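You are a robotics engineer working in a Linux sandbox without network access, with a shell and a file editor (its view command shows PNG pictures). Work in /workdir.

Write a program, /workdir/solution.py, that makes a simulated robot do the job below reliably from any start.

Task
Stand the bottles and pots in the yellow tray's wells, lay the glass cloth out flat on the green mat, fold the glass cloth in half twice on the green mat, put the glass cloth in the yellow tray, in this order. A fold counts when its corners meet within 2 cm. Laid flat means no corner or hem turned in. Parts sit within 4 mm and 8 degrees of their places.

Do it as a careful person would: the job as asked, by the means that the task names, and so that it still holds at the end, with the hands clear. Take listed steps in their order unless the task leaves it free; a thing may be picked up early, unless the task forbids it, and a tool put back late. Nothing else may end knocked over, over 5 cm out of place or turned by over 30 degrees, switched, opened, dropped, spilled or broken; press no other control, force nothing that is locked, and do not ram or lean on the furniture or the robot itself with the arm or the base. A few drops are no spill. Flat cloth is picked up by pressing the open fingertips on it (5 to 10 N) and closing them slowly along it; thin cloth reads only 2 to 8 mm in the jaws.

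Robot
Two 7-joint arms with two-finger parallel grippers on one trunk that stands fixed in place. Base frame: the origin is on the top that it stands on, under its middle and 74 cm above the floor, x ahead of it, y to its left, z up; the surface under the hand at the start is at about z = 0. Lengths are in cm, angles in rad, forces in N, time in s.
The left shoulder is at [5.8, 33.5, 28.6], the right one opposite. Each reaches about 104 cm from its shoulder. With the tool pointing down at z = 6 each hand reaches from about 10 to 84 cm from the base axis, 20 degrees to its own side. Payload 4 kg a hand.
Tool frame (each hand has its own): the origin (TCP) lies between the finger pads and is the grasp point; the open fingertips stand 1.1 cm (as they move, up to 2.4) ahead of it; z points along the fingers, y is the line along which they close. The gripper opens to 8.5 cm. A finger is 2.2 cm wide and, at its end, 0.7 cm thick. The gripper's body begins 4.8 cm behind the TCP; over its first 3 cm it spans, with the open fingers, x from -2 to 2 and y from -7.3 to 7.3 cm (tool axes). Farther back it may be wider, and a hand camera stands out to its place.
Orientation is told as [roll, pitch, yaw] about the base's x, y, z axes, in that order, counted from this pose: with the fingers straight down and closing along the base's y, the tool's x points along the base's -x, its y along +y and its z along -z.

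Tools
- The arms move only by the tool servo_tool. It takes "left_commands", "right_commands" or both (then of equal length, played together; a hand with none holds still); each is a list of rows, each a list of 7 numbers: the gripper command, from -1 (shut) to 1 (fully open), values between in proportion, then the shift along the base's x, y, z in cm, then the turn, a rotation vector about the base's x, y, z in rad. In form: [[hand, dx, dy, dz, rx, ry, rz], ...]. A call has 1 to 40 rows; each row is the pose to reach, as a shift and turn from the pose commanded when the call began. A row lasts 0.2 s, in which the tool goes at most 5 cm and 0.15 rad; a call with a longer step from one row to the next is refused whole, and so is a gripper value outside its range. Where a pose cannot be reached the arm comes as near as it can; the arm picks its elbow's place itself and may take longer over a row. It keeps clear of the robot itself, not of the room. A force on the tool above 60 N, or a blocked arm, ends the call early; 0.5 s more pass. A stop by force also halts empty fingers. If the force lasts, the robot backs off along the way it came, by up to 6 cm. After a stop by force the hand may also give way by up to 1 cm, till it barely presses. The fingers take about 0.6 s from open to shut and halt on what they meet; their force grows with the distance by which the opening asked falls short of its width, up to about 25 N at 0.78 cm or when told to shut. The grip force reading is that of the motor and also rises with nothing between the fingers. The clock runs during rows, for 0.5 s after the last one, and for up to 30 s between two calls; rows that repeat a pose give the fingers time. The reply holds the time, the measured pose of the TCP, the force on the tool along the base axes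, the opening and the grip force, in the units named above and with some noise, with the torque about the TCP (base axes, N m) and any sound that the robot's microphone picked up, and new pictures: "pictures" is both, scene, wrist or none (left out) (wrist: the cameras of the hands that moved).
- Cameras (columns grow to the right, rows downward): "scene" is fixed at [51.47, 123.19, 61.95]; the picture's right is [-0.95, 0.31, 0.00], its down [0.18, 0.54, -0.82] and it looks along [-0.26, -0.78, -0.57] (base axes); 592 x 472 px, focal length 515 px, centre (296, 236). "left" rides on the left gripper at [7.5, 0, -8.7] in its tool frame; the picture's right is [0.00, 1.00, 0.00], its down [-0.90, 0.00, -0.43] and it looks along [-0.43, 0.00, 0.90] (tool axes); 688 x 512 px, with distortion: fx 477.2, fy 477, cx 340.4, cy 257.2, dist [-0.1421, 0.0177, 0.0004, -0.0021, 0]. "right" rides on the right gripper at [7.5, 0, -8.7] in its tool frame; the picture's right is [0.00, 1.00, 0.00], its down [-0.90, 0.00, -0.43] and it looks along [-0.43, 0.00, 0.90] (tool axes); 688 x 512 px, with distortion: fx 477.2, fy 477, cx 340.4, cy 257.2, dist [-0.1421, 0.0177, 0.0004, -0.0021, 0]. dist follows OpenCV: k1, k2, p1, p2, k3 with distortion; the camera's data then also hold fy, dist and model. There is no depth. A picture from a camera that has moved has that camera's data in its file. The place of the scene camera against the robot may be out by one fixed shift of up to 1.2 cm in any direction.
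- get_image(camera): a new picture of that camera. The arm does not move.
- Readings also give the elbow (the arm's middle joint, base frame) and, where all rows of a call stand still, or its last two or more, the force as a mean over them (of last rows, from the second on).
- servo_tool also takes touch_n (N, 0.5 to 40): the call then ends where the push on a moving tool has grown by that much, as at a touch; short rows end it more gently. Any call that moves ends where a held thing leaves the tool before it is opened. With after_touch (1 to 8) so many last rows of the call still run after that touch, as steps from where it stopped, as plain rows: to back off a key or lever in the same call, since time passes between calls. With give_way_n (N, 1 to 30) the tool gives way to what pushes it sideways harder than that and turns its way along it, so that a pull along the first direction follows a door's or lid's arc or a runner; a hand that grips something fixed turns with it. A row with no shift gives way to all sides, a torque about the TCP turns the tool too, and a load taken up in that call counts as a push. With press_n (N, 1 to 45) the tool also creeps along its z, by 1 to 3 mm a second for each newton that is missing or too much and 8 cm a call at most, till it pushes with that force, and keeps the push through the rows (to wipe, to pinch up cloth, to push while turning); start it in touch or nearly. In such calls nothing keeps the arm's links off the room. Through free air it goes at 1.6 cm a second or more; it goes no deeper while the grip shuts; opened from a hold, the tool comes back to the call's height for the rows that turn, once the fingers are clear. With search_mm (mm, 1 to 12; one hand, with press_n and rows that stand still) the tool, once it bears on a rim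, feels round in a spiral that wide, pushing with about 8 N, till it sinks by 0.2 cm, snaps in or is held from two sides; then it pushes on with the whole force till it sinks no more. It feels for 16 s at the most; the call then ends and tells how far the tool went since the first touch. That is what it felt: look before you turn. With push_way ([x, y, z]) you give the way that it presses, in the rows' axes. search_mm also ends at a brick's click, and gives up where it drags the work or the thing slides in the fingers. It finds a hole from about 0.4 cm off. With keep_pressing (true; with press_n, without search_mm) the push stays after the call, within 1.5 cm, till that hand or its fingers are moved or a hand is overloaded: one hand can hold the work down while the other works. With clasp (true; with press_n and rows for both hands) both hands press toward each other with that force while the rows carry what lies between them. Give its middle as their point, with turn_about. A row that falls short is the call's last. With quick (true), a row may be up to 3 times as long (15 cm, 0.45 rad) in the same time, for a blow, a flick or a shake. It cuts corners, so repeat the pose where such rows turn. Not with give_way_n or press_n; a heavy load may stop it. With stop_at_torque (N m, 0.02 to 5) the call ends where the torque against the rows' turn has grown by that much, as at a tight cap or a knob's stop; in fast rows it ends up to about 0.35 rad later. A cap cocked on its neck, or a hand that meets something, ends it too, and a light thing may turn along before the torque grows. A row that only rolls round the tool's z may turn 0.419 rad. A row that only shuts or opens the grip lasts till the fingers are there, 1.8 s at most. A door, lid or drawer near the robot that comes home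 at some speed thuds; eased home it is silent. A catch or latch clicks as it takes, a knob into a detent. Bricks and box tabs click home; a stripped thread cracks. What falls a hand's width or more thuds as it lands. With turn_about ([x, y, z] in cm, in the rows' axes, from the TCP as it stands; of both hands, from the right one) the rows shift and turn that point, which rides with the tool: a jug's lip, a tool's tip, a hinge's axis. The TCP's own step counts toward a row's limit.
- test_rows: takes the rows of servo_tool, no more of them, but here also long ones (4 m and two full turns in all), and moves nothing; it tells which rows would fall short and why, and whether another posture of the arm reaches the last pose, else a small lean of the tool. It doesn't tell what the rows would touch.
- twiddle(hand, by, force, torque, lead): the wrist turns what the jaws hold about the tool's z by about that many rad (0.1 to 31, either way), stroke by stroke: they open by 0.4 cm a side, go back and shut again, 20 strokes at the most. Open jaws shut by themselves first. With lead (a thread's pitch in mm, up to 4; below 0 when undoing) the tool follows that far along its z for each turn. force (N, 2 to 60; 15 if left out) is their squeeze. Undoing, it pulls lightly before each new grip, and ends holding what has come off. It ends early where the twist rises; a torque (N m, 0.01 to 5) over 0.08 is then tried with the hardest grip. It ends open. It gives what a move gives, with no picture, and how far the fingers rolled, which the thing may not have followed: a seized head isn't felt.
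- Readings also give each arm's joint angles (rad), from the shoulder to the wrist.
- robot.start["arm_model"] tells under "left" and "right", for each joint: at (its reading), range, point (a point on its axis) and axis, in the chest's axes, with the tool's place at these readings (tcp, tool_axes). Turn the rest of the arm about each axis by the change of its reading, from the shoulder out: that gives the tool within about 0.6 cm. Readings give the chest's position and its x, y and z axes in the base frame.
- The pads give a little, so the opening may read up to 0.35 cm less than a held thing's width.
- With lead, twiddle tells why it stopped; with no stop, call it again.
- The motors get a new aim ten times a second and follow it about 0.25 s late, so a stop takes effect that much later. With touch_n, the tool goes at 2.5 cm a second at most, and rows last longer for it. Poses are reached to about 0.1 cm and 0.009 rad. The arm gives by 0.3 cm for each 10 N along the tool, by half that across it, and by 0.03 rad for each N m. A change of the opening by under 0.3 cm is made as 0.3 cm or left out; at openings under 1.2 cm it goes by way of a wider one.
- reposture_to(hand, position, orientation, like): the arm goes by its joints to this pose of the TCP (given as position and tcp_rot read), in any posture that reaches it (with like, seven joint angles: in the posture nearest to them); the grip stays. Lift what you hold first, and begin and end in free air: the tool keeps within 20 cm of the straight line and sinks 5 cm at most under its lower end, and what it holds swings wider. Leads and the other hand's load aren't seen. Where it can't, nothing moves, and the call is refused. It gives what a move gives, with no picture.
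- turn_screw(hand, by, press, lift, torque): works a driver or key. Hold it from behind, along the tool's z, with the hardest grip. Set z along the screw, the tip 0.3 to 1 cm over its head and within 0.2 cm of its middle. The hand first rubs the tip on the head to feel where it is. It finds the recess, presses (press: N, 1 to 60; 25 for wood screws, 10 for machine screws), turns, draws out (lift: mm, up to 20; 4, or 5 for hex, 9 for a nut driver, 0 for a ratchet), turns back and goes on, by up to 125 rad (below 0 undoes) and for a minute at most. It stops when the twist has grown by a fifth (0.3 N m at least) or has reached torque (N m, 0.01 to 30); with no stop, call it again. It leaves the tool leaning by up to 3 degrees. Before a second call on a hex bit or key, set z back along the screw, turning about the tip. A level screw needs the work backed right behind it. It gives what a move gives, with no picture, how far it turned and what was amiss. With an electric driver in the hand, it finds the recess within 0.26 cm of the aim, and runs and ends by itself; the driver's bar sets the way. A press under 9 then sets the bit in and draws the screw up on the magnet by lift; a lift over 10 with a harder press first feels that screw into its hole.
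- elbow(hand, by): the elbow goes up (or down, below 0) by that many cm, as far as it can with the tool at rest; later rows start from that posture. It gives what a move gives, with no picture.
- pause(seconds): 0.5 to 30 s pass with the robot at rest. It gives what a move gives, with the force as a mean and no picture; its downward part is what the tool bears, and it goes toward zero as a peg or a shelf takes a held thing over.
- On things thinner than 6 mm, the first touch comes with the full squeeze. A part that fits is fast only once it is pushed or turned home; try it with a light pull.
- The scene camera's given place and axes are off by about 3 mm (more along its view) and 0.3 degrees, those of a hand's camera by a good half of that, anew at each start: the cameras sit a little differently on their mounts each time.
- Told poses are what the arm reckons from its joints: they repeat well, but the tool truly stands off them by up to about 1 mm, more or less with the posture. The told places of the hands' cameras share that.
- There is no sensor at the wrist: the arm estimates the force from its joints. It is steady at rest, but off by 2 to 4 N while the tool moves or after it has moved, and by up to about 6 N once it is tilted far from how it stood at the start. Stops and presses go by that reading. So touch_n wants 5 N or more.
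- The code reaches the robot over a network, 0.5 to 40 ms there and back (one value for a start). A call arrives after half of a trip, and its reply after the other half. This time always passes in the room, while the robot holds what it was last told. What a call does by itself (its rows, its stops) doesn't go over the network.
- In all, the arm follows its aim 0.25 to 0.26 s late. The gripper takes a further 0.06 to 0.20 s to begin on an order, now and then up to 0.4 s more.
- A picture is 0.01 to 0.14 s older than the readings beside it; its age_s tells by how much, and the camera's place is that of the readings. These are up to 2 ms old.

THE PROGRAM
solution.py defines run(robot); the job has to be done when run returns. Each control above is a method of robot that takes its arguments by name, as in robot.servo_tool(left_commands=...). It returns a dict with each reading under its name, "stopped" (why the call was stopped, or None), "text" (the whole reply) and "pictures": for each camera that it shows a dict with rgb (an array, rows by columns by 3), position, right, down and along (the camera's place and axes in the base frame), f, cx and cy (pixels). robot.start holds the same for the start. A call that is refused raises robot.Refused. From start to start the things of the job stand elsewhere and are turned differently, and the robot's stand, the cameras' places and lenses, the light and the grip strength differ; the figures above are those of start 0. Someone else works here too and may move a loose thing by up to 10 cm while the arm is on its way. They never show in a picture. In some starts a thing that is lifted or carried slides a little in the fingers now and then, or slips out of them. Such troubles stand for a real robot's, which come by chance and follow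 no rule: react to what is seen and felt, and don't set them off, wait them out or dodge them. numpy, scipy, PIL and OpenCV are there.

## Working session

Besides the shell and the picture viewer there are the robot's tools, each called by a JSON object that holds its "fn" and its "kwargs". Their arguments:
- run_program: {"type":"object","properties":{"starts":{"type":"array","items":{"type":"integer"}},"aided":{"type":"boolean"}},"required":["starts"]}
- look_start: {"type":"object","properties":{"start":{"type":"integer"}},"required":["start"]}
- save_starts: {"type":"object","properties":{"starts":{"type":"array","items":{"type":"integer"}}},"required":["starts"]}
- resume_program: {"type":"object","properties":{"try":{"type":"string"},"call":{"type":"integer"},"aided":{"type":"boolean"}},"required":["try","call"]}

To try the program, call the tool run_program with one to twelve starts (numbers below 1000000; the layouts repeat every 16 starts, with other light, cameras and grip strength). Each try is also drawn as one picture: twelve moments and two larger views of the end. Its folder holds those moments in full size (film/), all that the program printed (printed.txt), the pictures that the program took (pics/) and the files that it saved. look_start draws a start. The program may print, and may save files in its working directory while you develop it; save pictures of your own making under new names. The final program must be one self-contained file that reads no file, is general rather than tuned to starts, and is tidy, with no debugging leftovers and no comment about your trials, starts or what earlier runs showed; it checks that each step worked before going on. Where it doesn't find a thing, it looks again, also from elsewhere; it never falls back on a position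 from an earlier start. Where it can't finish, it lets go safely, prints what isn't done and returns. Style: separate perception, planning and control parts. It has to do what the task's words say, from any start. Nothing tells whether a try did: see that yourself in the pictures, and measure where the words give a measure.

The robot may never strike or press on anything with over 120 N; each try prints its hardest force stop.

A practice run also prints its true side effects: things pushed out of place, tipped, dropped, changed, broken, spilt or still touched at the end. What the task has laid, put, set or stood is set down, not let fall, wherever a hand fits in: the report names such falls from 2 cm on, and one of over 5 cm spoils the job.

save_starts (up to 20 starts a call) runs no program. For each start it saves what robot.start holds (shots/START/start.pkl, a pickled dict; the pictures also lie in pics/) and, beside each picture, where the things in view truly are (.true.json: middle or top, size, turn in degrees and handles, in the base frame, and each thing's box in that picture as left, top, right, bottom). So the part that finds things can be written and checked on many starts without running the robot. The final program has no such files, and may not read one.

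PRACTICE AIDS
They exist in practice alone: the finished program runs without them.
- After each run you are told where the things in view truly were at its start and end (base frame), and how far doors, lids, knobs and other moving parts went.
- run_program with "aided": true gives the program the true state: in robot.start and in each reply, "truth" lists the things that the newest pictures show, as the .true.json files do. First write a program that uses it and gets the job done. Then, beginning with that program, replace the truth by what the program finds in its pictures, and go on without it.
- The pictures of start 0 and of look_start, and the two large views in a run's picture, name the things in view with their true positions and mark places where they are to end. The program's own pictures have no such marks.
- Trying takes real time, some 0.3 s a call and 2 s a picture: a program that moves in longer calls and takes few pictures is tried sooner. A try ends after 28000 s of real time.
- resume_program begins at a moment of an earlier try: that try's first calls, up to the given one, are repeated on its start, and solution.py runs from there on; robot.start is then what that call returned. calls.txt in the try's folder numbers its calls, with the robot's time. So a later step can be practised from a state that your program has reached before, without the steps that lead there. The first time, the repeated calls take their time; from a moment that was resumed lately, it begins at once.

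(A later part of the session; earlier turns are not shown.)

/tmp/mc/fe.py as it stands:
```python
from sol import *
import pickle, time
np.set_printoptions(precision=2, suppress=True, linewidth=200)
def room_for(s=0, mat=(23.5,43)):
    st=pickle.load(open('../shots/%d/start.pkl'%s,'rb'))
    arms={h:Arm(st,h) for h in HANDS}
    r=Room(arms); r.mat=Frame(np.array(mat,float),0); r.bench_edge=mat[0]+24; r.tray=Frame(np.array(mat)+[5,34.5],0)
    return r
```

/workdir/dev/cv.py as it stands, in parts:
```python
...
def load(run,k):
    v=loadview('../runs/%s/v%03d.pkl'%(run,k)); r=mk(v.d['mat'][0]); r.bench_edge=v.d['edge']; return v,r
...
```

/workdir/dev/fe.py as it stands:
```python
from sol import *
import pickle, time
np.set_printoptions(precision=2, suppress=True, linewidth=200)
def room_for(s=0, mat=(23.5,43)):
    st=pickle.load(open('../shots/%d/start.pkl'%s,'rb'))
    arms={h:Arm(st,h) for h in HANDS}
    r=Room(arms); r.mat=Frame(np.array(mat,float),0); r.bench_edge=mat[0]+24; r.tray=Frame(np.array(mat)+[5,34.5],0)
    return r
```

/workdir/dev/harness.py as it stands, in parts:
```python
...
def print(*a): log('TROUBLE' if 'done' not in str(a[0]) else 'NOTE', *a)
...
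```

```bash
cd /workdir; cat src/80_job_cloth* src/90_run*
```

```text
# ======================================================================================
# The job: the cloth
# ======================================================================================

class Folder:
    """Spreads, folds and stows the cloth."""

    def __init__(self, scout):
        self.scout, self.rig, self.room = scout, scout.rig, scout.room
        self.expected = None
        self.folds = 0        # how many folds the cloth should have by now
        self.tried = []       # the places of the latest pinches for spreading
        self.areas = []       # what the cloth covered before each lay, since it last hung from one hand
        self.pressed = []     # where it was stroked or slid since it was last laid
        self.rejected = 0     # how often it lay on the mat, but not flat enough

    def look_at_cloth(self):
        """The cloth's outline from a view centred on it."""
        room, guess = self.room, self.expected
        if guess is None:
            guess = room.cloth.centre if room.cloth else room.mat.to_base((5, -35))
        for spot in [guess] + self.scout.search_spots(guess):
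            for _ in range(3):
                view = self.scout.overview(np.minimum(spot - [6, 0], [room.bench_edge - 22, np.inf]), 58, 0.28)
                cloth = find_cloth(view, room.cloth_ground, spot)
                if cloth is None:
                    break
                room.cloth, self.expected = cloth, None
                if (cloth.sure | (cloth.points[:, 0] > room.bench_edge - 1.2)).mean() > 0.98 or norm(cloth.centre - spot) < 3:
                    return cloth
                spot = cloth.centre
        raise Trouble('the cloth is not to be seen')

    def look_at_corner(self, corner):
        """How far a corner stands up, from a second view of it from outside."""
        room = self.room
        inward = unit(room.cloth.centre - corner)
        view = self.scout.overview(corner + 4 * inward, 30, 0.7, yaw=heading(inward * [0.5, 1]))
        cloth = find_cloth(view, room.cloth_ground, corner, 15.0)
        if cloth is None or not cloth.lies_like(room.cloth):
            raise Trouble('the cloth is no longer where it lay')
        return room.cloth.rise_at(corner, cloth)

    def look_closely(self, hand, part):
        """How far the hand's own camera shows the pinch's place from where it was planned."""
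        room, grip = self.room, part.grip
        cloth = find_cloth(self.rig.look(hand), room.cloth_ground, grip.xy, 12.0)
        xy = cloth and grip.edge and cloth.locate(grip.edge, 2.2)
        if xy is not None and room.hand_clearance(shifted(pinching_pose(room, grip, part.hold), xy - grip.edge.xy), grip.opening) > -0.2:
            return xy - grip.edge.xy
        if cloth is None or cloth.distance(grip.xy) > 0 or not cloth.lies_like(room.cloth):
            raise Trouble('the cloth is no longer where it lay')
        return np.zeros(2)

    def reach_for(self, parts):
        """Brings the open fingertips to just over the cloth; gives each hand's shift from its plan."""
        rig, room = self.rig, self.room
        hovers = {hand: hovering_pose(room, part) for hand, part in parts.items()}
        order = entry_order(room, hovers)
        if order[0] == 'right':
            self.scout.park('left')
        for hand in order:
            rig.travel(hand, at_safe_height(hovers[hand]), None)
        rig.move({hand: [pose] for hand, pose in hovers.items()}, opening=max(part.grip.opening for part in parts.values()))
        shifts = {hand: self.look_closely(hand, part) for hand, part in parts.items()}
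        self.touch_down({hand: shifted(pinching_pose(room, part.grip, part.hold), shifts[hand]) for hand, part in parts.items()})
        return shifts

    def touch_down(self, poses):
        self.rig.move({hand: [raised(pose, 3.5)] for hand, pose in poses.items()})
        self.rig.try_move({hand: [raised(pose, 0.5)] for hand, pose in poses.items()}, speed=5, touch_n=8)

    def stroke(self, steps, closings, force):
        """Presses the fingertips down and takes them through steps of (opening, shift along the closing)."""
        rig = self.rig
        rig.send({hand: [(backed(shifted(rig.aim[hand], way * closing), min(0, fingertip_reach(opening) - fingertip_reach(steps[0][0]))), opening)
                         for opening, way in steps] for hand, closing in closings.items()}, press_n=force, push_way=[0, 0, -1])

    def pinch(self, parts):
        """Closes the pressed fingertips slowly along the cloth, so that a ridge rises between them.
        Gives the parts of the hands that have too little."""
        grip = next(iter(parts.values())).grip
        shares = np.r_[0, 0, np.linspace(0, 1, 1 + int(grip.opening / 0.45)), 1, 1, 1]
        self.stroke([((1 - s) * grip.opening, s * grip.slide) for s in shares], {hand: part.grip.closing for hand, part in parts.items()}, 8)
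        return {hand: part for hand, part in parts.items() if self.rig.opening(hand) < 0.13}

    def take_hold(self, parts, shifts):
        """Pinches the cloth, a second time with a hand that comes up empty, and lifts it a little."""
        rig, missed = self.rig, self.pinch(parts)
        if missed:
            rig.try_move({hand: [raised(rig.aim[hand], 0.6)] for hand in missed}, speed=3)
            rig.fingers(missed, [1.5, 3.0] + [next(iter(missed.values())).grip.opening] * 2)
            self.touch_down({hand: shifted(dipped_pose(self.room, part.grip, part.hold), shifts[hand]) for hand, part in missed.items()})
            self.pinch(missed)
        pressed = {hand: rig.aim[hand] for hand in parts}
        if min(map(rig.opening, parts)) > 0.08:
            rig.try_move({hand: [raised(pose, 2)] for hand, pose in pressed.items()}, speed=5)
            if min(map(rig.opening, parts)) > 0.08 and not rig.state['stopped']:
                return
            rig.try_move({hand: [raised(pose, 0.4)] for hand, pose in pressed.items()}, speed=5, touch_n=8)
        self.unpinch(parts)
        raise Trouble('the cloth is not in the fingers')

    def unpinch(self, parts):
        """Opens the pressed fingertips, which draws the ridge flat again, and strokes an edge outward."""
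        grip = next(iter(parts.values())).grip
        closings = {hand: self.rig.aim[hand][1][:2, 1] * np.sign(left_of(direction(part.hold.yaw)) @ part.grip.closing)
                    for hand, part in parts.items()}
        steps = [(s * grip.opening, -s * grip.slide) for s in np.r_[0, 0, np.linspace(0, 1, 1 + int(grip.opening / 0.65))]]
        self.stroke(steps + [(grip.opening, -grip.slide - s * SMOOTHING * (grip.slide > 0 and self.folds == 0)) for s in (0.25, 0.5, 0.75, 1, 1)], closings, 5)

    def iron(self, parts, stroke):
        """Takes one fingertip over a corner while the other holds the cloth."""
        self.reach_for(parts)
        (hand, part), = parts.items()
        legs = [np.r_[np.linspace(a, b, 2 + int(abs(b - a) / 0.55)), b, b] for a, b in zip(stroke.openings, stroke.openings[1:])]
        self.stroke([(opening, (part.grip.opening - opening) / 2) for opening in np.concatenate([[part.grip.opening] * 2] + legs)], {hand: part.grip.closing}, 6)
        self.let_go([hand])

    def slide(self, parts):
        """Presses the open fingertips on the cloth, and slides it along the bench under them."""
        self.reach_for(parts)
        (hand, part), = parts.items()
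        height, poses = self.rig.aim[hand][0][2], part.poses[:1] * 3 + part.poses + part.poses[-1:]
        self.expected = part.poses[-1][0][:2]
        self.rig.send({hand: [((at(position, height), axes), part.grip.opening) for position, axes in poses]}, press_n=8, push_way=[0, 0, -1])
        self.let_go([hand])

    def carry_from_edge(self, reaches):
        """Takes the cloth by its faces where it stands over the bench's edge, carries it, and lets it go
        with one hand after the other."""
        rig = self.rig
        for hand in sorted(reaches):
            rig.travel(hand, reaches[hand].approach[0], JAW_GAP, reaches[hand].posture)
        if rig.try_move({hand: reach.approach[1:] for hand, reach in reaches.items()}, speed=8, touch_n=20):
            rig.ease({hand: reach.carry[0] for hand, reach in reaches.items()}, 0.0)
        elif rig.state['stopped']:
            self.room.bench_edge += 0.3   # it was nearer than it looked
        if not all(0.08 < rig.opening(hand) < 1.2 for hand in reaches):
            rig.ease({hand: reach.approach[-1] for hand, reach in reaches.items() if rig.asked[hand] < 1} or rig.aim, JAW_GAP)
            rig.move({hand: reach.approach[-2::-1] for hand, reach in reaches.items()}, speed=8)
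            raise Trouble('the cloth is not in the fingers')
        self.expected = np.mean([reach.carry[-1][0][:2] for reach in reaches.values()], axis=0)
        try:
            self.follow({hand: reach.carry[1:] for hand, reach in reaches.items()}, 9)
        except Trouble:
            self.let_go(list(reaches))
            raise
        for hand, reach in reaches.items():
            rig.ease({hand: reach.retreat[0]}, reach.ajar)
            rig.try_move({hand: reach.retreat[1:]}, speed=5)

    def follow(self, paths, speed):
        """Moves the hands along their paths, and on to the end if the cloth slips from one of them.
        Where they are held up, they take the cloth back the way they came."""
        rig, done = self.rig, 0
        while not rig.try_move({hand: poses[done:] for hand, poses in paths.items()}, speed):
            done += np.argmin(sum(norm(np.array([pose[0] for pose in poses[done:]]) - rig.aim[hand][0]) for hand, poses in paths.items())) + 1
            if 'held thing' not in str(rig.state['stopped']):
                rig.try_move({hand: poses[:max(1, done - 1)][::-1] for hand, poses in paths.items()}, speed)
                raise Trouble('the hands were held up with the cloth')

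    def let_go(self, hands):
        rig = self.rig
        if any(rig.asked[hand] < RELEASE_OPENING for hand in hands):
            rig.fingers(hands, [1.2, RELEASE_OPENING, RELEASE_OPENING])
        rig.try_move({hand: [backed(rig.aim[hand], 5)] for hand in hands}, speed=8)

    def perform(self, plan, speed):
        """Pinches the cloth, takes it along the planned way and lets it go."""
        parts, goal = plan
        shifts = self.reach_for(parts)
        try:
            self.take_hold(parts, shifts)
            self.expected = goal.to_base((CLOTH_SIDE / 3, 0))
            self.follow({hand: [shifted(pose, shifts[hand] * 0.6 ** step) for step, pose in enumerate(part.poses)]
                         for hand, part in parts.items()}, speed)
            if all(part.grip.edge for part in parts.values()):
                self.unpinch(parts)
        finally:
            self.let_go(list(parts))

    def spread(self):
        """Lifts the cloth by the most promising places and lays it down again."""
        self.areas.append(self.room.cloth.area)
        pickup, plan = plan_spreading(self.room, self.tried, idle_lays(self.areas))
        self.folds, self.pressed, self.tried = 0, [], self.tried[-5:] + [places_of(pickup)]
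        if pickup.name == 'single':
            self.areas = []
        self.perform(plan, 14)
        if pickup.name != 'hem':
            self.tried.append(plan[1].to_base(pickup.source.to_local(places_of(pickup))))

    def folds_seen(self, shape):
        """How many good folds a shape shows, of those that were made: 0 for the flat cloth, or None."""
        for folds in range(self.folds + 1):
            excess = np.sort(shape.size) - FOLDED_SIZES[folds]
            if excess.min() > -1.0 and excess.max() < 0.9 and shape.misfit < (3.2, 0.8, 0.8)[folds] and shape.blunt.max() < (4.2, 1.0, 1.0)[folds]:
                return folds
        return None

    def lies_in_tray(self, shape):
        return box_distance(self.room.tray.to_local(shape.corners) - RECESS_AT, RECESS_SIDE / 2).max() < 0.3

    def times_pressed(self, xy):
        return sum(norm(xy - done) < 11 for done in self.pressed)

    def mend_corner(self, corners, stroke, most):
        """Strokes one of the corners that has had fewer strokes than that. Tells whether it did."""
        for corner in corners:
            parts = self.times_pressed(corner) < most and plan_stroke(self.room, corner, stroke)
            if parts:
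                self.pressed.append(corner)
                self.iron(parts, stroke)
                return True
        return False

    def mend_flat(self, shape):
        """Irons a corner that is bunched or turned in, or slides the cloth fully on to the mat. Tells whether it did."""
        room, home = self.room, flat_place(self.room)
        on_mat = lies_on_mat(room, shape)
        if (on_mat or norm(shape.frame.origin - home.origin) < 4) \
                and any(self.mend_corner(shape.corners[shape.blunt > least], IRONING, most) for least, most in ((0.85, 1), (1.1, 2))):
            return True
        parts = not on_mat and self.times_pressed(home.origin) < 4 and plan_slide(room, shape, home)
        if parts:
            self.pressed.append(home.origin)
            self.slide(parts)
        return bool(parts)

    def finish_flat(self, shape):
        """Mends the open cloth, or makes the first fold if it lies flat enough on the mat, or else lays it anew.
        What many lays have not improved passes more easily."""
        room = self.room
        if self.mend_flat(shape):
            return None
        if lies_on_mat(room, shape) and shape.blunt.max() < 1.6:
            rises = np.array([self.look_at_corner(corner) for corner in shape.corners])
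            flaws = np.maximum(rises, 0) + np.maximum(shape.blunt, 0.35)
            if self.mend_corner(shape.corners[flaws > 0.95], CRIMPING, 2):
                return None
            plan = max(shape.misfit, *flaws) < 1.15 + 0.1 * max(0, self.rejected - 2) and plan_first_fold(room, shape)
            if plan:
                self.folds = 1
                return self.perform(plan, 9)
            self.rejected += 1
        return self.spread()

    def work_from_edge(self, shape):
        """Folds the strip or stows the packet from the bench's edge, or first slides it there.
        A packet that has got partly into the tray is slid the rest of the way."""
        room = self.room
        reaches = lies_over_edge(room, shape) and (plan_second_fold if self.folds == 1 else plan_stow)(room, shape)
        if reaches:
            self.folds = 2
            return self.carry_from_edge(reaches)
        in_tray = self.folds == 2 and norm(shape.frame.origin - tray_place(room).origin) < RECESS_SIDE / 2
        parts = plan_slide(room, shape, tray_place(room) if in_tray else edge_place(room, shape))
        return self.slide(parts) if parts else self.spread()

    def advance(self):
        """Looks at the cloth and does the next thing that it needs. Tells whether it lies folded in the tray."""
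        shape = self.look_at_cloth().as_rectangle(self.room.bench_edge)
        folds = self.folds_seen(shape)
        self.folds = folds or 0
        if folds == 2:
            self.scout.find_the_tray()
            if self.lies_in_tray(shape):
                return True
        if folds:
            self.work_from_edge(shape)
        elif folds == 0 and norm(shape.frame.origin - flat_place(self.room).origin) < 12:
            self.finish_flat(shape)
        else:
            self.spread()
        return False




# ======================================================================================
# The job as a whole
# ======================================================================================

def persist(step, recover, tries):
    """Repeats a step till it tells that it is done."""
    for _ in range(tries):
        try:
            if step():
                return True
        except Trouble as trouble:
            print(f'{trouble}; looking again')
            try:
                recover()
            except Trouble as trouble:
                print(trouble)
    return False


def run(robot):
    scout = Scout(Rig(robot))
    packer, folder = Packer(scout), Folder(scout)
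    stages = [('finding the mat and the tray', scout.look_round, 4),
              ('standing the bottles and pots in their wells', packer.advance, 24),
              ('spreading, folding and stowing the cloth', folder.advance, 90),
              ('checking the wells once more', packer.advance, 8)]
    for done, (_, step, tries) in enumerate(stages):
        if not persist(step, packer.recover, tries):
            print('not done:', '; '.join(stage[0] for stage in stages[done:]))
            return
    print('done')
```

```bash
cd /workdir; cat src/70_job_containers*; cat dev/harness.py | head -120; ls -l --time-style=full-iso runs/070_start4*/log.txt runs/070_start5*/log.txt
```

```text
# ======================================================================================
# The job: looking round
# ======================================================================================

class Scout:
    """Finds the things on the bench with the left hand's camera, and keeps the room up to date."""

    def __init__(self, rig):
        self.rig, self.room = rig, rig.room
        self.packed = set()

    def overview(self, xy, height=52.0, slant=0.4, yaw=np.pi):
        """A picture of the bench round xy."""
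        self.park('right')
        arm = self.rig.arms['left']
        poses = [camera_over(np.asarray(xy, float), height - lower, yaw + aside, slant + steeper)
                 for lower in (0, 6, 12) for steeper in (0, -0.15, 0.15, -0.3) for aside in (0, 0.5, -0.5)]
        for pose in poses:
            joints = arm.posture(pose)
            if joints is not None and self.room.clearance(arm.balls(joints, OPEN)) > 4:
                self.rig.travel('left', pose)
                return self.rig.look('left')
        raise Trouble(f'no view of {np.round(xy)}')

    def park(self, hand):
        """Takes a hand out to its own side; the other one goes first if it bars the way."""
        rig, other, poses = self.rig, HANDS[hand == HANDS[0]], self.room.parking
        if norm(rig.aim[hand][0] - poses[hand][0]) > 1:
            rig.rise(hand)
            rig.rise(other)
            if not rig.way_is_clear(hand, poses[hand]) and rig.way_is_clear(other, poses[other]):
                rig.travel(other, poses[other])
            rig.travel(hand, poses[hand])

    def find_the_mat(self):
        base = self.rig.arms['left'].base
        for offset in ((20, 5), (20, 25), (20, -15), (30, 5)):
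            view = self.overview(base + offset, 58, 0.3)
            self.room.mat = find_mat(view)
            if self.room.mat is not None:
                self.room.bench_edge = find_bench_edge(view, self.room.mat)
                self.room.board_votes += board_votes(view, self.room.mat)
                return
        raise Trouble('the green mat is not to be seen')

    def search_spots(self, first):
        """Places to look at: the one nearest to the likely place, then all along the bench."""
        spots = [(-5, 32), (-10, -34), (-2, 0), (-13, 38), (-14, -26), (5, 42), (3, -45), (-20, -42), (-20, 28)]
        return sorted(self.room.mat.to_base(spots), key=lambda spot: norm(spot - first))

    def survey(self, xy):
        """Takes over what an overview shows; gives the names of the things found."""
        view, room, found = self.overview(xy), self.room, set()
        room.board_votes += board_votes(view, room.mat)
        if len(self.packed) < len(CONTAINERS):
            room.cloth = find_cloth(view, room.cloth_ground, xy) or room.cloth
        tray = find_tray(view)
        if tray is not None:
            room.tray = tray
            found.add('tray')
        for kind in CONTAINERS:
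            xy = None if kind in self.packed else find_standing(view, kind, room.on_bench, room.cloth)
            if xy is not None:
                room.standing[kind] = at(xy, room.surface(xy))
                found.add(kind.name)
            elif kind in self.packed:
                room.standing[kind] = room.well_foot(kind)
        return found

    def find_the_tray(self):
        guess = self.room.tray.origin if self.room.tray else self.room.mat.to_base((-5, 32))
        if not any('tray' in self.survey(spot) for spot in self.search_spots(guess)):
            raise Trouble('the yellow tray is not to be seen')

    def check_wells(self):
        """Looks down into the tray, and takes over which containers stand in their wells."""
        self.find_the_tray()
        tray = self.room.tray
        view = self.overview(tray.to_base((CONTAINERS[0].well_at[0], 0)), 36, 0.2)
        caps = {kind: find_cap(view, kind, self.room.well_foot(kind)[:2], TRAY_FLOOR) for kind in CONTAINERS}
        self.packed = {kind for kind, xy in caps.items() if xy is not None and norm(xy - self.room.well_foot(kind)[:2]) < 0.7}

    def find_container(self, kind):
        guess = self.room.standing.pop(kind, at(self.room.mat.to_base((-10, -34))))[:2]
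        if not any(kind.name in self.survey(spot) for spot in self.search_spots(guess)):
            raise Trouble(f'the {kind.name} is not to be seen')

    def bare_spots(self, near):
        return [at(spot, self.room.surface(spot)) for spot in find_bare_spots(self.overview(near), near, self.room.on_bench)]

    def look_round(self):
        self.find_the_mat()
        self.calibrate()
        self.find_the_mat()
        return True

    def calibrate(self):
        """Finds how the left camera sits on its mount, from three views of the wells."""
        self.find_the_tray()
        tray = self.room.tray
        middle = tray.to_base((CONTAINERS[0].well_at[0], 0))
        views = [self.overview(middle - [3, 0], 58, 0.28)]
        for yaw in (tray.yaw + np.pi, tray.yaw):
            self.rig.travel('left', (at(middle + 2.5 * direction(yaw), 13.0), hand_axes(yaw)))
            views.append(self.rig.look('left'))
        result = mount_error_from(views, tray)
        if result is None:
            raise Trouble('the wells did not show clearly')
        self.rig.mount_error['left'] = self.rig.mount_error['left'] + result[0]
        self.room.tray = result[1]


# ======================================================================================
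# The job: bottles and pots
# ======================================================================================

class Packer:
    """Stands the containers in their wells."""

    def __init__(self, scout):
        self.scout, self.rig, self.room = scout, scout.rig, scout.room
        self.attempts = dict.fromkeys(CONTAINERS, 0)
        self.tray_in_doubt = False
        self.taken = None   # from the grip until it is let go: the hand, the container, and the poses of its way

    def holds(self, hand, kind):
        return abs(self.rig.opening(hand) - kind.grip_width + 0.15) < 0.5

    def check_hold(self, hand, kind):
        if not self.holds(hand, kind):
            raise Trouble(f'the {kind.name} is not in the hand')

    def take(self, hand, kind, hold, opening):
        rig, foot = self.rig, self.room.standing[kind]
        self.room.tried_holds.append((foot[:2], hold))
        rig.travel(hand, backed(holding_pose(kind, foot, hold), 11.0), opening)
        for back in (kind.height - kind.grip_height + 2.6 + kind.radius * abs(np.sin(hold.lean)), 0.0):
            xy = find_cap(rig.look(hand, foot + kind.height * UP), kind, foot[:2], foot[2])
            if xy is None:
                raise Trouble(f'the {kind.name} is no longer where it stood')
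            foot = self.room.standing[kind] = at(xy, foot[2])
            pose = backed(holding_pose(kind, foot, hold), back)
            rig.move({hand: [backed(pose, (pose[0] - rig.aim[hand][0]) @ pose[1][:, 2])]})
            rig.move({hand: [pose]}, speed=10, **({} if back else {'touch_n': 10}))
        rig.fingers([hand], [kind.grip_width + 0.6, kind.grip_width - 1.2, kind.grip_width - 1.2])
        self.taken = hand, kind, [pose]
        self.check_hold(hand, kind)

    def carry(self, hand, kind, take, goal, put):
        way = plan_carry(self.room, hand, kind, self.room.standing[kind], take, goal, put)
        if way is None:
            raise Trouble(f'no way to carry the {kind.name}')
        self.taken[2].extend(way)
        self.rig.move({hand: way[:1]}, speed=10)
        self.rig.move({hand: way[1:]}, speed=15)
        self.check_hold(hand, kind)

    def let_go(self, hand, kind, foot):
        self.rig.fingers([hand], [kind.grip_width + 1.2] * 2)
        self.room.standing[kind], self.taken = foot, None
        self.rig.move({hand: [backed(self.rig.aim[hand], kind.height - kind.grip_height + 6)]}, speed=12)

    def set_down(self, hand, kind, pose):
        self.rig.try_move({hand: [raised(pose, -0.1)]}, speed=4, touch_n=5)
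        self.let_go(hand, kind, at(pose[0], self.room.surface(pose[0])))

    def insert(self, kind, put):
        """Looks at the well and lowers the held container into it; feels for it if it meets the rim."""
        rig, self.tray_in_doubt = self.rig, True
        expected = self.room.well_foot(kind)[:2]
        xy = find_well(rig.look('left'), kind, expected)
        if xy is None:
            raise Trouble(f'the well of the {kind.name} is no longer where it was')
        well, depth = at(xy, TRAY_FLOOR), TRAY_TOP - TRAY_FLOOR
        seated = holding_pose(kind, well, put)
        rig.move({'left': [(at(seated[0], rig.aim['left'][0][2]), seated[1]), raised(seated, depth + 1.5)]}, speed=10)
        rig.try_move({'left': [raised(seated, -0.1)]}, speed=2.5, touch_n=6)
        on_rim = rig.pose('left')[0][2] > seated[0][2] + 0.6 * depth
        if on_rim:
            rig.fingers(['left'], [rig.asked['left']] * 3, press_n=8, search_mm=4, push_way=[0, 0, -1])
        self.check_hold('left', kind)
        if rig.pose('left')[0][2] > seated[0][2] + 0.6 * depth:
            raise Trouble(f'the {kind.name} did not find its well')
        self.let_go('left', kind, well)
        self.tray_in_doubt = on_rim or norm(xy - expected) > 0.4

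    def put_back(self, hand, kind, way):
        """Takes a held container back the way it came, and stands it down."""
        rig = self.rig
        position, axes = rig.aim[hand]
        back = [raised(pose, 1.5) for pose in way[np.argmin([norm(pose[0] - position) for pose in way])::-1]]
        if rig.try_move({hand: [(at(position, back[0][0][2]), axes)] + back}, speed=12):
            self.set_down(hand, kind, way[0])
        else:
            self.set_down(hand, kind, (at(rig.aim[hand][0], way[0][0][2]), rig.aim[hand][1]))

    def recover(self):
        """Leaves both hands empty and lifted."""
        taken, self.taken = self.taken, None
        if taken and self.holds(*taken[:2]):
            self.put_back(*taken)
        elif taken:
            self.rig.fingers(taken[:1], [taken[1].grip_width + 1.2] * 2)
        for hand in HANDS:
            if self.rig.aim[hand][0][2] < 12:
                self.rig.try_move({hand: [backed(self.rig.aim[hand], 6)]}, speed=10)
            self.rig.rise(hand)

    def bring_out(self, kind):
        """Moves a container out of a tight place, with whichever hand gets at it."""
        foot = self.room.standing[kind]
        spots = self.scout.bare_spots(self.room.mat.to_base((5, -18 if foot[1] < self.room.mat.origin[1] else 12)))
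        spots = [spot for spot in spots if 24 < norm(spot[:2] - self.rig.arms['left'].base) < 60]
        for hand in HANDS[::-1]:
            for spot in [spot for spot in spots if norm(spot[:2] - self.rig.arms[hand].base) < 68][:2]:
                plan = plan_holds(self.room, hand, kind, foot, spot)
                if plan is not None:
                    take, put, opening = plan
                    if hand == 'right':
                        self.scout.park('left')
                    self.take(hand, kind, take, opening)
                    self.carry(hand, kind, take, spot, put)
                    return self.set_down(hand, kind, holding_pose(kind, spot, put))
        raise Trouble(f'no room to take the {kind.name}')

    def advance(self):
        """Works on the next container that is not in its well. Tells whether all are seen to be in."""
        if len(self.scout.packed) == len(CONTAINERS):
            self.scout.check_wells()
            return len(self.scout.packed) == len(CONTAINERS)
        kind = min((kind for kind in CONTAINERS if kind not in self.scout.packed), key=self.attempts.get)
        self.attempts[kind] += 1
        self.pack(kind)
        return False

    def pack(self, kind):
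        """Stands a container in its well, or first brings it out of a place from which that cannot be
        done or keeps failing."""
        room = self.room
        if self.tray_in_doubt:
            self.scout.find_the_tray()
        self.scout.find_container(kind)
        plan = self.attempts[kind] % 5 and plan_holds(room, 'left', kind, room.standing[kind], room.well_foot(kind))
        if not plan:
            return self.bring_out(kind)
        take, put, opening = plan
        self.take('left', kind, take, opening)
        self.carry('left', kind, take, room.well_foot(kind), put)
        del room.standing[kind]
        self.insert(kind, put)
        self.scout.packed.add(kind)



# ---------------------------------------------------------------- development harness
import builtins as _bi, time as _time, traceback as _tb, pickle as _pk
np.set_printoptions(precision=2, suppress=True, linewidth=200)
_LOG = open('log.txt', 'a'); _T0 = _time.time(); _S = {'t': 0, 'n': 0, 'truth': {}, 'k': 0}
def log(*a):
    _bi.print('[%3d %.0f/%.0f]' % (_S['n'], _S['t'], _time.time() - _T0), *a, file=_LOG, flush=True)
_ARM = {'left': {'at': [-0.42132, 0.4482, 0.39008, 1.32279, -0.16773, 1.40237, -2.33717], 'range': [[-3.05433, 3.05433], [-2.19911, 2.19911], [-3.05433, 3.05433], [0.03491, 2.53073], [-3.05433, 3.05433], [-2.04204, 2.04204], [-3.05433, 3.05433]], 'point': [[6.0, 33.0, -12.83], [5.78, 33.49, 0.0], [13.84, 37.8, 18.96], [22.6, 41.08, 37.82], [37.29, 55.44, 34.23], [44.55, 62.95, 32.46], [44.56, 62.94, 15.71]], 'axis': [[0.0, 0.0, -1.0], [-0.409, 0.9125, 0.0], [0.3954, 0.1772, 0.9012], [-0.6909, 0.7039, 0.1648], [0.6837, 0.7103, -0.1672], [-0.7204, 0.6935, 0.0002], [0.0001, 0.0004, -1.0]], 'slides': [False, False, False, False, False, False, False], 'tcp': [44.56, 62.95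, 1.51], 'tool_axes': [[-1.0, 0.0001, -0.0001], [0.0001, 1.0, 0.0004], [0.0001, 0.0004, -1.0]]}, 'right': {'at': [0.8861, 0.40108, 0.05637, 1.23325, -0.02129, 1.50639, 2.30872], 'range': [[-3.05433, 3.05433], [-2.19911, 2.19911], [-3.05433, 3.05433], [0.03491, 2.53073], [-3.05433, 3.05433], [-2.04204, 2.04204], [-3.05433, 3.05433]], 'point': [[6.0, -33.0, -12.83], [6.42, -33.34, 0.0], [12.11, -27.38, 19.37], [16.83, -20.59, 38.73], [30.35, -4.77, 37.4], [37.45, 3.06, 36.73], [37.47, 3.08, 19.99]], 'axis': [[0.0, 0.0, 1.0], [-0.7746, 0.6325, 0.0], [-0.2469, -0.3024, -0.9206], [-0.7405, 0.6717, -0.022], [-0.6715, -0.7383, 0.063], [-0.7398, 0.6728, -0.0008], [-0.0016, -0.0005, 1.0]], 'slides': [False, False, False, False, False, False, False], 'tcp': [37.49, 3.09, 5.78], 'tool_axes': [[-1.0, 0.0002, -0.0016], [0.0002, 1.0, 0.0005], [0.0016, 0.0005, -1.0]]}}
class Spy:
    def __init__(self, robot):
        self.r = robot; self.start = robot.start; self.Refused = robot.Refused
        self.note(robot.start)
        _S['key'] = round(truth('hardener bottle').get('centre', [0, 0])[1] * 10)
        self.resumed = robot.start.get('time', 0) > 1
        if 'arm_model' not in self.start: self.start = dict(self.start, arm_model=_ARM)
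    def note(self, r):
        _S['t'] = r.get('time', _S['t'])
        if 'left_joint angles' in r: _S['joints'] = r['left_joint angles'], r['right_joint angles']
        if isinstance(r.get('truth'), list):
            for t in r['truth']:
                _S['truth'][t['name'] + ('_top' if 'top' in t else '')] = t
    def __getattr__(self, name):
        def call(**kw):
            try:
                r = getattr(self.r, name)(**kw)
            except self.r.Refused as e:
                log('REFUSED', name, e, kw if name != 'servo_tool' else '', _S.get('joints')); raise
            if name != 'test_rows': _S['n'] += 1
            self.note(r)
            extra = [l for l in r['text'].split('\n') if any(w in l for w in ('reach', 'sound', 'heard', 'left the', 'search', 'felt', 'slid', 'slip', 'leant'))]
            if min(r.get('left_elbow', [0])[0], r.get('right_elbow', [0])[0]) < -9: log('ELBOW', name, r['left_elbow'], r['right_elbow'], r['left_position'])
            if r.get('stopped') or extra:
                log('  .', name, str(r.get('stopped'))[:95], ' | '.join(extra)[:200], r.get('left_position'), r.get('right_position'))
            return r
        return call
def truth(name):
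    return _S['truth'].get(name, {})
def _short(v):
    if isinstance(v, Container): return v.name
    if isinstance(v, Frame): return 'F(%s %.3f)' % (v.origin, v.yaw)
    if isinstance(v, View): return 'view'
    if callable(v): return 'f'
    if isinstance(v, Cloth): return 'cloth'
    if isinstance(v, np.ndarray): return str(v) if v.size < 9 else 'arr'
    if isinstance(v, (float, np.floating)): return '%.2f' % v
    if isinstance(v, (tuple, list, set)): return '(' + ', '.join(_short(x) for x in list(v)[:6]) + ')'
    if isinstance(v, dict): return '{' + ', '.join('%s: %s' % (_short(k), _short(x)) for k, x in v.items()) + '}'
    return str(v)[:100]
def trace(owner, name, skip=0, after=None):
    f = owner[name] if isinstance(owner, dict) else getattr(owner, name)
    def g(*a, **k):
        try:
            r = f(*a, **k)
        except Trouble as e:
            log(name, 'TROUBLE', e); raise
        log(name, _short(a[skip:]), '->', _short(r), after(a, r) if after else '')
        return r
    if isinstance(owner, dict): owner[name] = g
    else: setattr(owner, name, g)
_look = Rig.look
def _spy_look(self, hand, target=None):
    v = _look(self, hand, target)
    _S['k'] += 1; v.k = _S['k']
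    ok, clear = cv2.imencode('.png', v.clear)
    ok, rgb = cv2.imencode('.png', v.rgb)
    _pk.dump(dict(rgb=rgb, clear=clear, axes=v.axes, eye=v.eye, focal=v.focal, centre=v.centre, dist=v.dist, mat_colour=self.mat_colour[hand], n=_S['n'], hand=hand,
                  truth=dict(_S['truth']), poses={h: self.pose(h) for h in HANDS}, openings={h: self.opening(h) for h in HANDS}, mat=self.room.mat and (self.room.mat.origin, self.room.mat.yaw), edge=self.room.bench_edge), open('v%03d.pkl' % v.k, 'wb'))
    return v
Rig.look = _spy_look
G = globals()
for n in ('find_mat', 'find_tray', 'mount_error_from'): trace(G, n, 1)
trace(G, 'plan_holds', 1)
for n in ('take', 'insert', 'put_back', 'bring_out'):
    trace(Packer, n, 1, lambda a, r: (a[0].rig.opening('left'), a[0].rig.pose('left')[0], [(truth(k.name).get('centre'), truth(k.name).get('tilt')) for k in a if isinstance(k, Container)]))
def cloth_truth():
    t = truth('glass cloth'); return (t.get('lies_open'), t.get('own_corners'))
trace(Folder, 'look_at_cloth', 1, lambda a, r: ('v%d' % _S['k'], int(r.area), int(sum(t.square for t in r.tips)), _short(tuple(r.as_rectangle(a[0].room.bench_edge))[:2] + tuple(r.as_rectangle(a[0].room.bench_edge))[3:]), cloth_truth()))
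trace(Folder, 'look_closely', 3, lambda a, r: 'v%d' % _S['k'])
_plan_lay = plan_lay
def plan_lay(room, pickup, goals):
    t = _time.time(); r = _plan_lay(room, pickup, goals)
    log('PICKUP', pickup.name.replace(' ', '_'), bool(r), [g[0].xy for g in pickup.grips], r and _short(r[1]), 'r%.1f %.1fs' % (pickup.rating, _time.time() - t))
    return r
def snap(rig, hand, tag):
    rig.look(hand)
    log('SNAP', 'v%d' % _S['k'], tag, rig.opening(hand), rig.pose(hand)[0], cloth_truth())
_perform = Folder.perform
def _spy_perform(self, plan, *a, **k):
    if plan: log('PERFORM', {h: (_short(p.grip.xy), _short(p.hold), _short(p.poses[-1][0]), _short(p.poses[-1][1][:2, 2])) for h, p in plan[0].items()})
    return _perform(self, plan, *a, **k)
Folder.perform = _spy_perform
_pinch = Folder.pinch
def _spy_pinch(self, parts):
    try: return _pinch(self, parts)
    finally:
        log('PINCH', [self.rig.opening(h) for h in parts])
        if SNAPS:
            for h in parts: snap(self.rig, h, 'pinched-' + h[0])
Folder.pinch = _spy_pinch
_unpinch = Folder.unpinch
def _spy_unpinch(self, parts):
    log('LANDED', [self.rig.opening(h) for h in parts])
    if SNAPS:
        for h in parts: snap(self.rig, h, 'landed-' + h[0])
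    _unpinch(self, parts)
Folder.unpinch = _spy_unpinch
_persist = persist
def print(*a): log('TROUBLE' if 'done' not in str(a[0]) else 'NOTE', *a)
def persist(step, recover, tries):
    if step.__qualname__.startswith('Folder'): log('BEGUN'); tries = CLOTH_TRIES
    return _persist(step, recover, tries)
CLOTH_TRIES = 40
_run = run
def run(robot):
    try: _run(Spy(robot))
    except Exception: log(_tb.format_exc())
trace(Scout, 'check_wells', 1, lambda a, r: (len(a[0].packed), [(truth(k.name).get('centre'), truth(k.name).get('tilt')) for k in CONTAINERS]))
def resumed(robot, mat, mount=(0, 0, 0)):
    spy = Spy(robot); scout = Scout(Rig(spy)); room = scout.room
    room.mat = Frame(np.array(mat, float), 0); room.bench_edge = mat[0] + 24; room.tray = Frame(np.array(mat) + [5, 34.5], 0)
-rw-r--r-- 1 agent agent 21981 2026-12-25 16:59:49.525064366 +0000 runs/070_start44/log.txt
-rw-r--r-- 1 agent agent 13527 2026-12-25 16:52:44.569064366 +0000 runs/070_start45/log.txt
-rw-r--r-- 1 agent agent  9078 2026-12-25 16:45:11.473064366 +0000 runs/070_start46/log.txt
-rw-r--r-- 1 agent agent  8570 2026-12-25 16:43:44.073064366 +0000 runs/070_start47/log.txt
-rw-r--r-- 1 agent agent 23342 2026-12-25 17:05:38.421064366 +0000 runs/070_start48/log.txt
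-rw-r--r-- 1 agent agent 34989 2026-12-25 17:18:23.437064366 +0000 runs/070_start49/log.txt
-rw-r--r-- 1 agent agent 30909 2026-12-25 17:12:46.281064366 +0000 runs/070_start50/log.txt
-rw-r--r-- 1 agent agent 14895 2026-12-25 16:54:29.533064366 +0000 runs/070_start51/log.txt
-rw-r--r-- 1 agent agent 14836 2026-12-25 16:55:35.441064366 +0000 runs/070_start52/log.txt
-rw-r--r-- 1 agent agent 32398 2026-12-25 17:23:50.085064366 +0000 runs/070_start53/log.txt
-rw-r--r-- 1 agent agent 10270 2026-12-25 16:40:51.205064366 +0000 runs/070_start56/log.txt
-rw-r--r-- 1 agent agent 80013 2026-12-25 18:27:29.121064366 +0000 runs/070_start58/log.txt
```

```bash
cd /workdir/dev; cat pv.py | head -30; python3 - <<'E'
import pickle
for k in range(1,22):
    d=pickle.load(open('../runs/070_start56/v%03d.pkl'%k,'rb'))
    t=d['truth']
    print(k,d['n'],[ (n, t[n].get('centre') or t[n].get('top'), t[n].get('turn')) for n in t if 'tray' in n or 'resin' in n], d['poses']['left'][0].round(2), d['openings']['left'])
E
sed -n 60,100p ../runs/070_start56/calls.txt | cut -c1-200
```

```text
"""pv.py cols scale run k... : whole pictures with true corners"""
from util import *
from fe import *
import sys
ims=[]
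for a in sys.argv[3:]:
    if not a.isdigit(): run=a; continue
    k=int(a); v=loadview('../runs/%s/v%03d.pkl'%(run,k)); im=v.rgb.copy()
    C=v.d['truth'].get('glass cloth',{}).get('own_corners',[])
    for i,q in enumerate(C):
        p=tuple(int(a) for a in v.project(np.array(q))); cv2.drawMarker(im,p,(255,0,0),cv2.MARKER_CROSS,10,1); cv2.putText(im,str(i),p,0,0.5,(255,0,0),1)
    if v.eye[2]>40 and len(C):
        c=v.project(np.array(v.d['truth']['glass cloth'].get('centre',np.mean(C,0)))).astype(int); im=np.pad(im,((200,200),(200,200),(0,0)))[c[1]+200-128:c[1]+200+128,c[0]+200-172:c[0]+200+172]; im=cv2.resize(im,None,fx=2,fy=2)
    im=cv2.resize(im,None,fx=float(sys.argv[2]),fy=float(sys.argv[2]),interpolation=cv2.INTER_AREA); cv2.putText(im,'%s v%d'%(run.split('start')[-1],k),(3,13),0,0.45,(255,0,0),1); ims.append(im)
save(tile(ims,int(sys.argv[1])))
1 5 [('resin bottle', [11.9, 6.4, 4.1], None), ('yellow tray', [28.5, 67.5, 1.2], None), ('yellow tray_top', [32.1, 67.5, 0.4], None)] [37.79 37.97 48.34] 8.52
2 7 [('resin bottle', [11.9, 6.4, 4.1], None), ('yellow tray', [28.5, 67.5, 1.2], None), ('yellow tray_top', [32.1, 67.5, 0.4], None)] [33.64 64.89 42.94] 8.52
3 9 [('resin bottle', [11.9, 6.4, 4.1], None), ('yellow tray', [28.5, 67.5, 1.2], None), ('yellow tray_top', [32.1, 67.5, 0.4], None)] [25.73 67.42 48.19] 8.52
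4 12 [('resin bottle', [11.9, 6.4, 4.1], None), ('yellow tray', [28.5, 67.5, 1.2], None), ('yellow tray_top', [32.1, 67.5, 0.4], None)] [15.53 67.28 13.01] 8.52
5 18 [('resin bottle', [11.9, 6.4, 4.1], None), ('yellow tray', [28.5, 67.5, 1.2], None), ('yellow tray_top', [32.1, 67.5, 0.4], None)] [20.51 67.4  13.04] 8.52
6 22 [('resin bottle', [11.9, 6.4, 4.1], None), ('yellow tray', [28.5, 67.5, 1.2], None), ('yellow tray_top', [32.1, 67.5, 0.4], None)] [37.78 37.98 48.34] 8.52
7 26 [('resin bottle', [11.9, 6.4, 4.1], None), ('yellow tray', [28.5, 67.5, 1.2], None), ('yellow tray_top', [32.1, 67.5, 0.4], None)] [28.53 -1.11 43.  ] 8.52
8 30 [('resin bottle', [11.9, 6.4, 4.1], None), ('yellow tray', [28.5, 67.5, 1.2], None), ('yellow tray_top', [32.1, 67.5, 0.4], None)] [11.95  6.31 16.34] 7.25
9 33 [('resin bottle', [11.9, 6.4, 4.1], None), ('yellow tray', [28.5, 67.5, 1.2], None), ('yellow tray_top', [32.1, 67.5, 0.4], None)] [12.04  6.34 11.66] 7.25
10 40 [('resin bottle', [16.5, 57.3, 7.8], None), ('yellow tray', [28.5, 68.1, 1.2], None), ('yellow tray_top', [32.1, 67.5, 0.4], None)] [16.26 56.92 10.28] 4.12
11 52 [('resin bottle', [30.7, 34.2, 2.4], None), ('yellow tray', [28.8, 68.7, 1.2], None), ('yellow tray_top', [32.4, 68.6, 0.4], None)] [43.48 74.84 43.03] 8.52
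12 54 [('resin bottle', [30.7, 34.2, 2.4], None), ('yellow tray', [28.8, 68.7, 1.2], None), ('yellow tray_top', [32.4, 68.6, 0.4], None)] [18.44 60.82 43.02] 8.52
13 58 [('resin bottle', [30.7, 34.2, 2.4], None), ('yellow tray', [28.8, 68.7, 1.2], None), ('yellow tray_top', [32.4, 68.6, 0.4], None)] [ 2.36 62.58 15.69] 5.64
14 61 [('resin bottle', [30.7, 34.2, 2.4], None), ('yellow tray', [28.8, 68.7, 1.2], None), ('yellow tray_top', [32.4, 68.6, 0.4], None)] [ 2.38 62.58 10.14] 5.64
15 67 [('resin bottle', [30.7, 34.2, 2.4], None), ('yellow tray', [28.8, 68.7, 1.2], None), ('yellow tray_top', [32.4, 68.6, 0.4], None)] [43.41 74.9  42.99] 8.52
16 71 [('resin bottle', [30.7, 34.2, 2.4], None), ('yellow tray', [28.8, 68.7, 1.2], None), ('yellow tray_top', [32.4, 68.6, 0.4], None)] [28.53 -1.11 43.03] 8.52
17 74 [('resin bottle', [30.7, 34.2, 2.4], None), ('yellow tray', [28.8, 68.7, 1.2], None), ('yellow tray_top', [32.4, 68.6, 0.4], None)] [11.15 -7.22 15.62] 6.43
18 77 [('resin bottle', [30.7, 34.2, 2.4], None), ('yellow tray', [28.8, 68.7, 1.2], None), ('yellow tray_top', [32.4, 68.6, 0.4], None)] [11.19 -7.18  7.74] 6.43
19 89 [('resin bottle', [30.7, 34.2, 2.4], None), ('yellow tray', [28.8, 68.7, 1.2], None), ('yellow tray_top', [32.4, 68.6, 0.4], None)] [43.49 74.88 42.95] 8.52
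20 91 [('resin bottle', [30.7, 34.2, 2.4], None), ('yellow tray', [28.8, 68.7, 1.2], None), ('yellow tray_top', [32.4, 68.6, 0.4], None)] [25.41 70.83 42.94] 8.52
21 95 [('resin bottle', [30.7, 34.2, 2.4], None), ('yellow tray', [28.8, 68.7, 1.2], None), ('yellow tray_top', [32.4, 68.6, 0.4], None)] [ 3.27 73.25 15.58] 8.23
60 133.3 s servo_tool
61 133.3 s get_image
62 134.5 s servo_tool
63 135.3 s servo_tool
64 138.1 s reposture_to
65 140.8 s reposture_to
66 142.1 s servo_tool
67 142.1 s get_image
68 150.1 s servo_tool
69 153.1 s reposture_to
70 156.1 s reposture_to
71 156.1 s get_image
72 165.4 s reposture_to
73 166.4 s servo_tool
74 166.5 s get_image
75 167.4 s servo_tool
76 168.7 s servo_tool
77 168.7 s get_image
78 169.6 s servo_tool
79 171.4 s servo_tool
80 173.1 s servo_tool
81 174.6 s servo_tool
82 179.4 s servo_tool
83 180.6 s servo_tool
84 181.7 s servo_tool
85 182.6 s servo_tool
86 185.2 s reposture_to
87 187.9 s reposture_to
88 189.1 s servo_tool
89 189.1 s get_image
90 197.0 s reposture_to
91 197.0 s get_image
92 205.0 s servo_tool
93 207.8 s reposture_to
94 208.7 s servo_tool
95 208.7 s get_image
96 209.6 s servo_tool
97 210.9 s servo_tool
98 210.9 s get_image
99 211.9 s servo_tool
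100 213.7 s servo_tool
```

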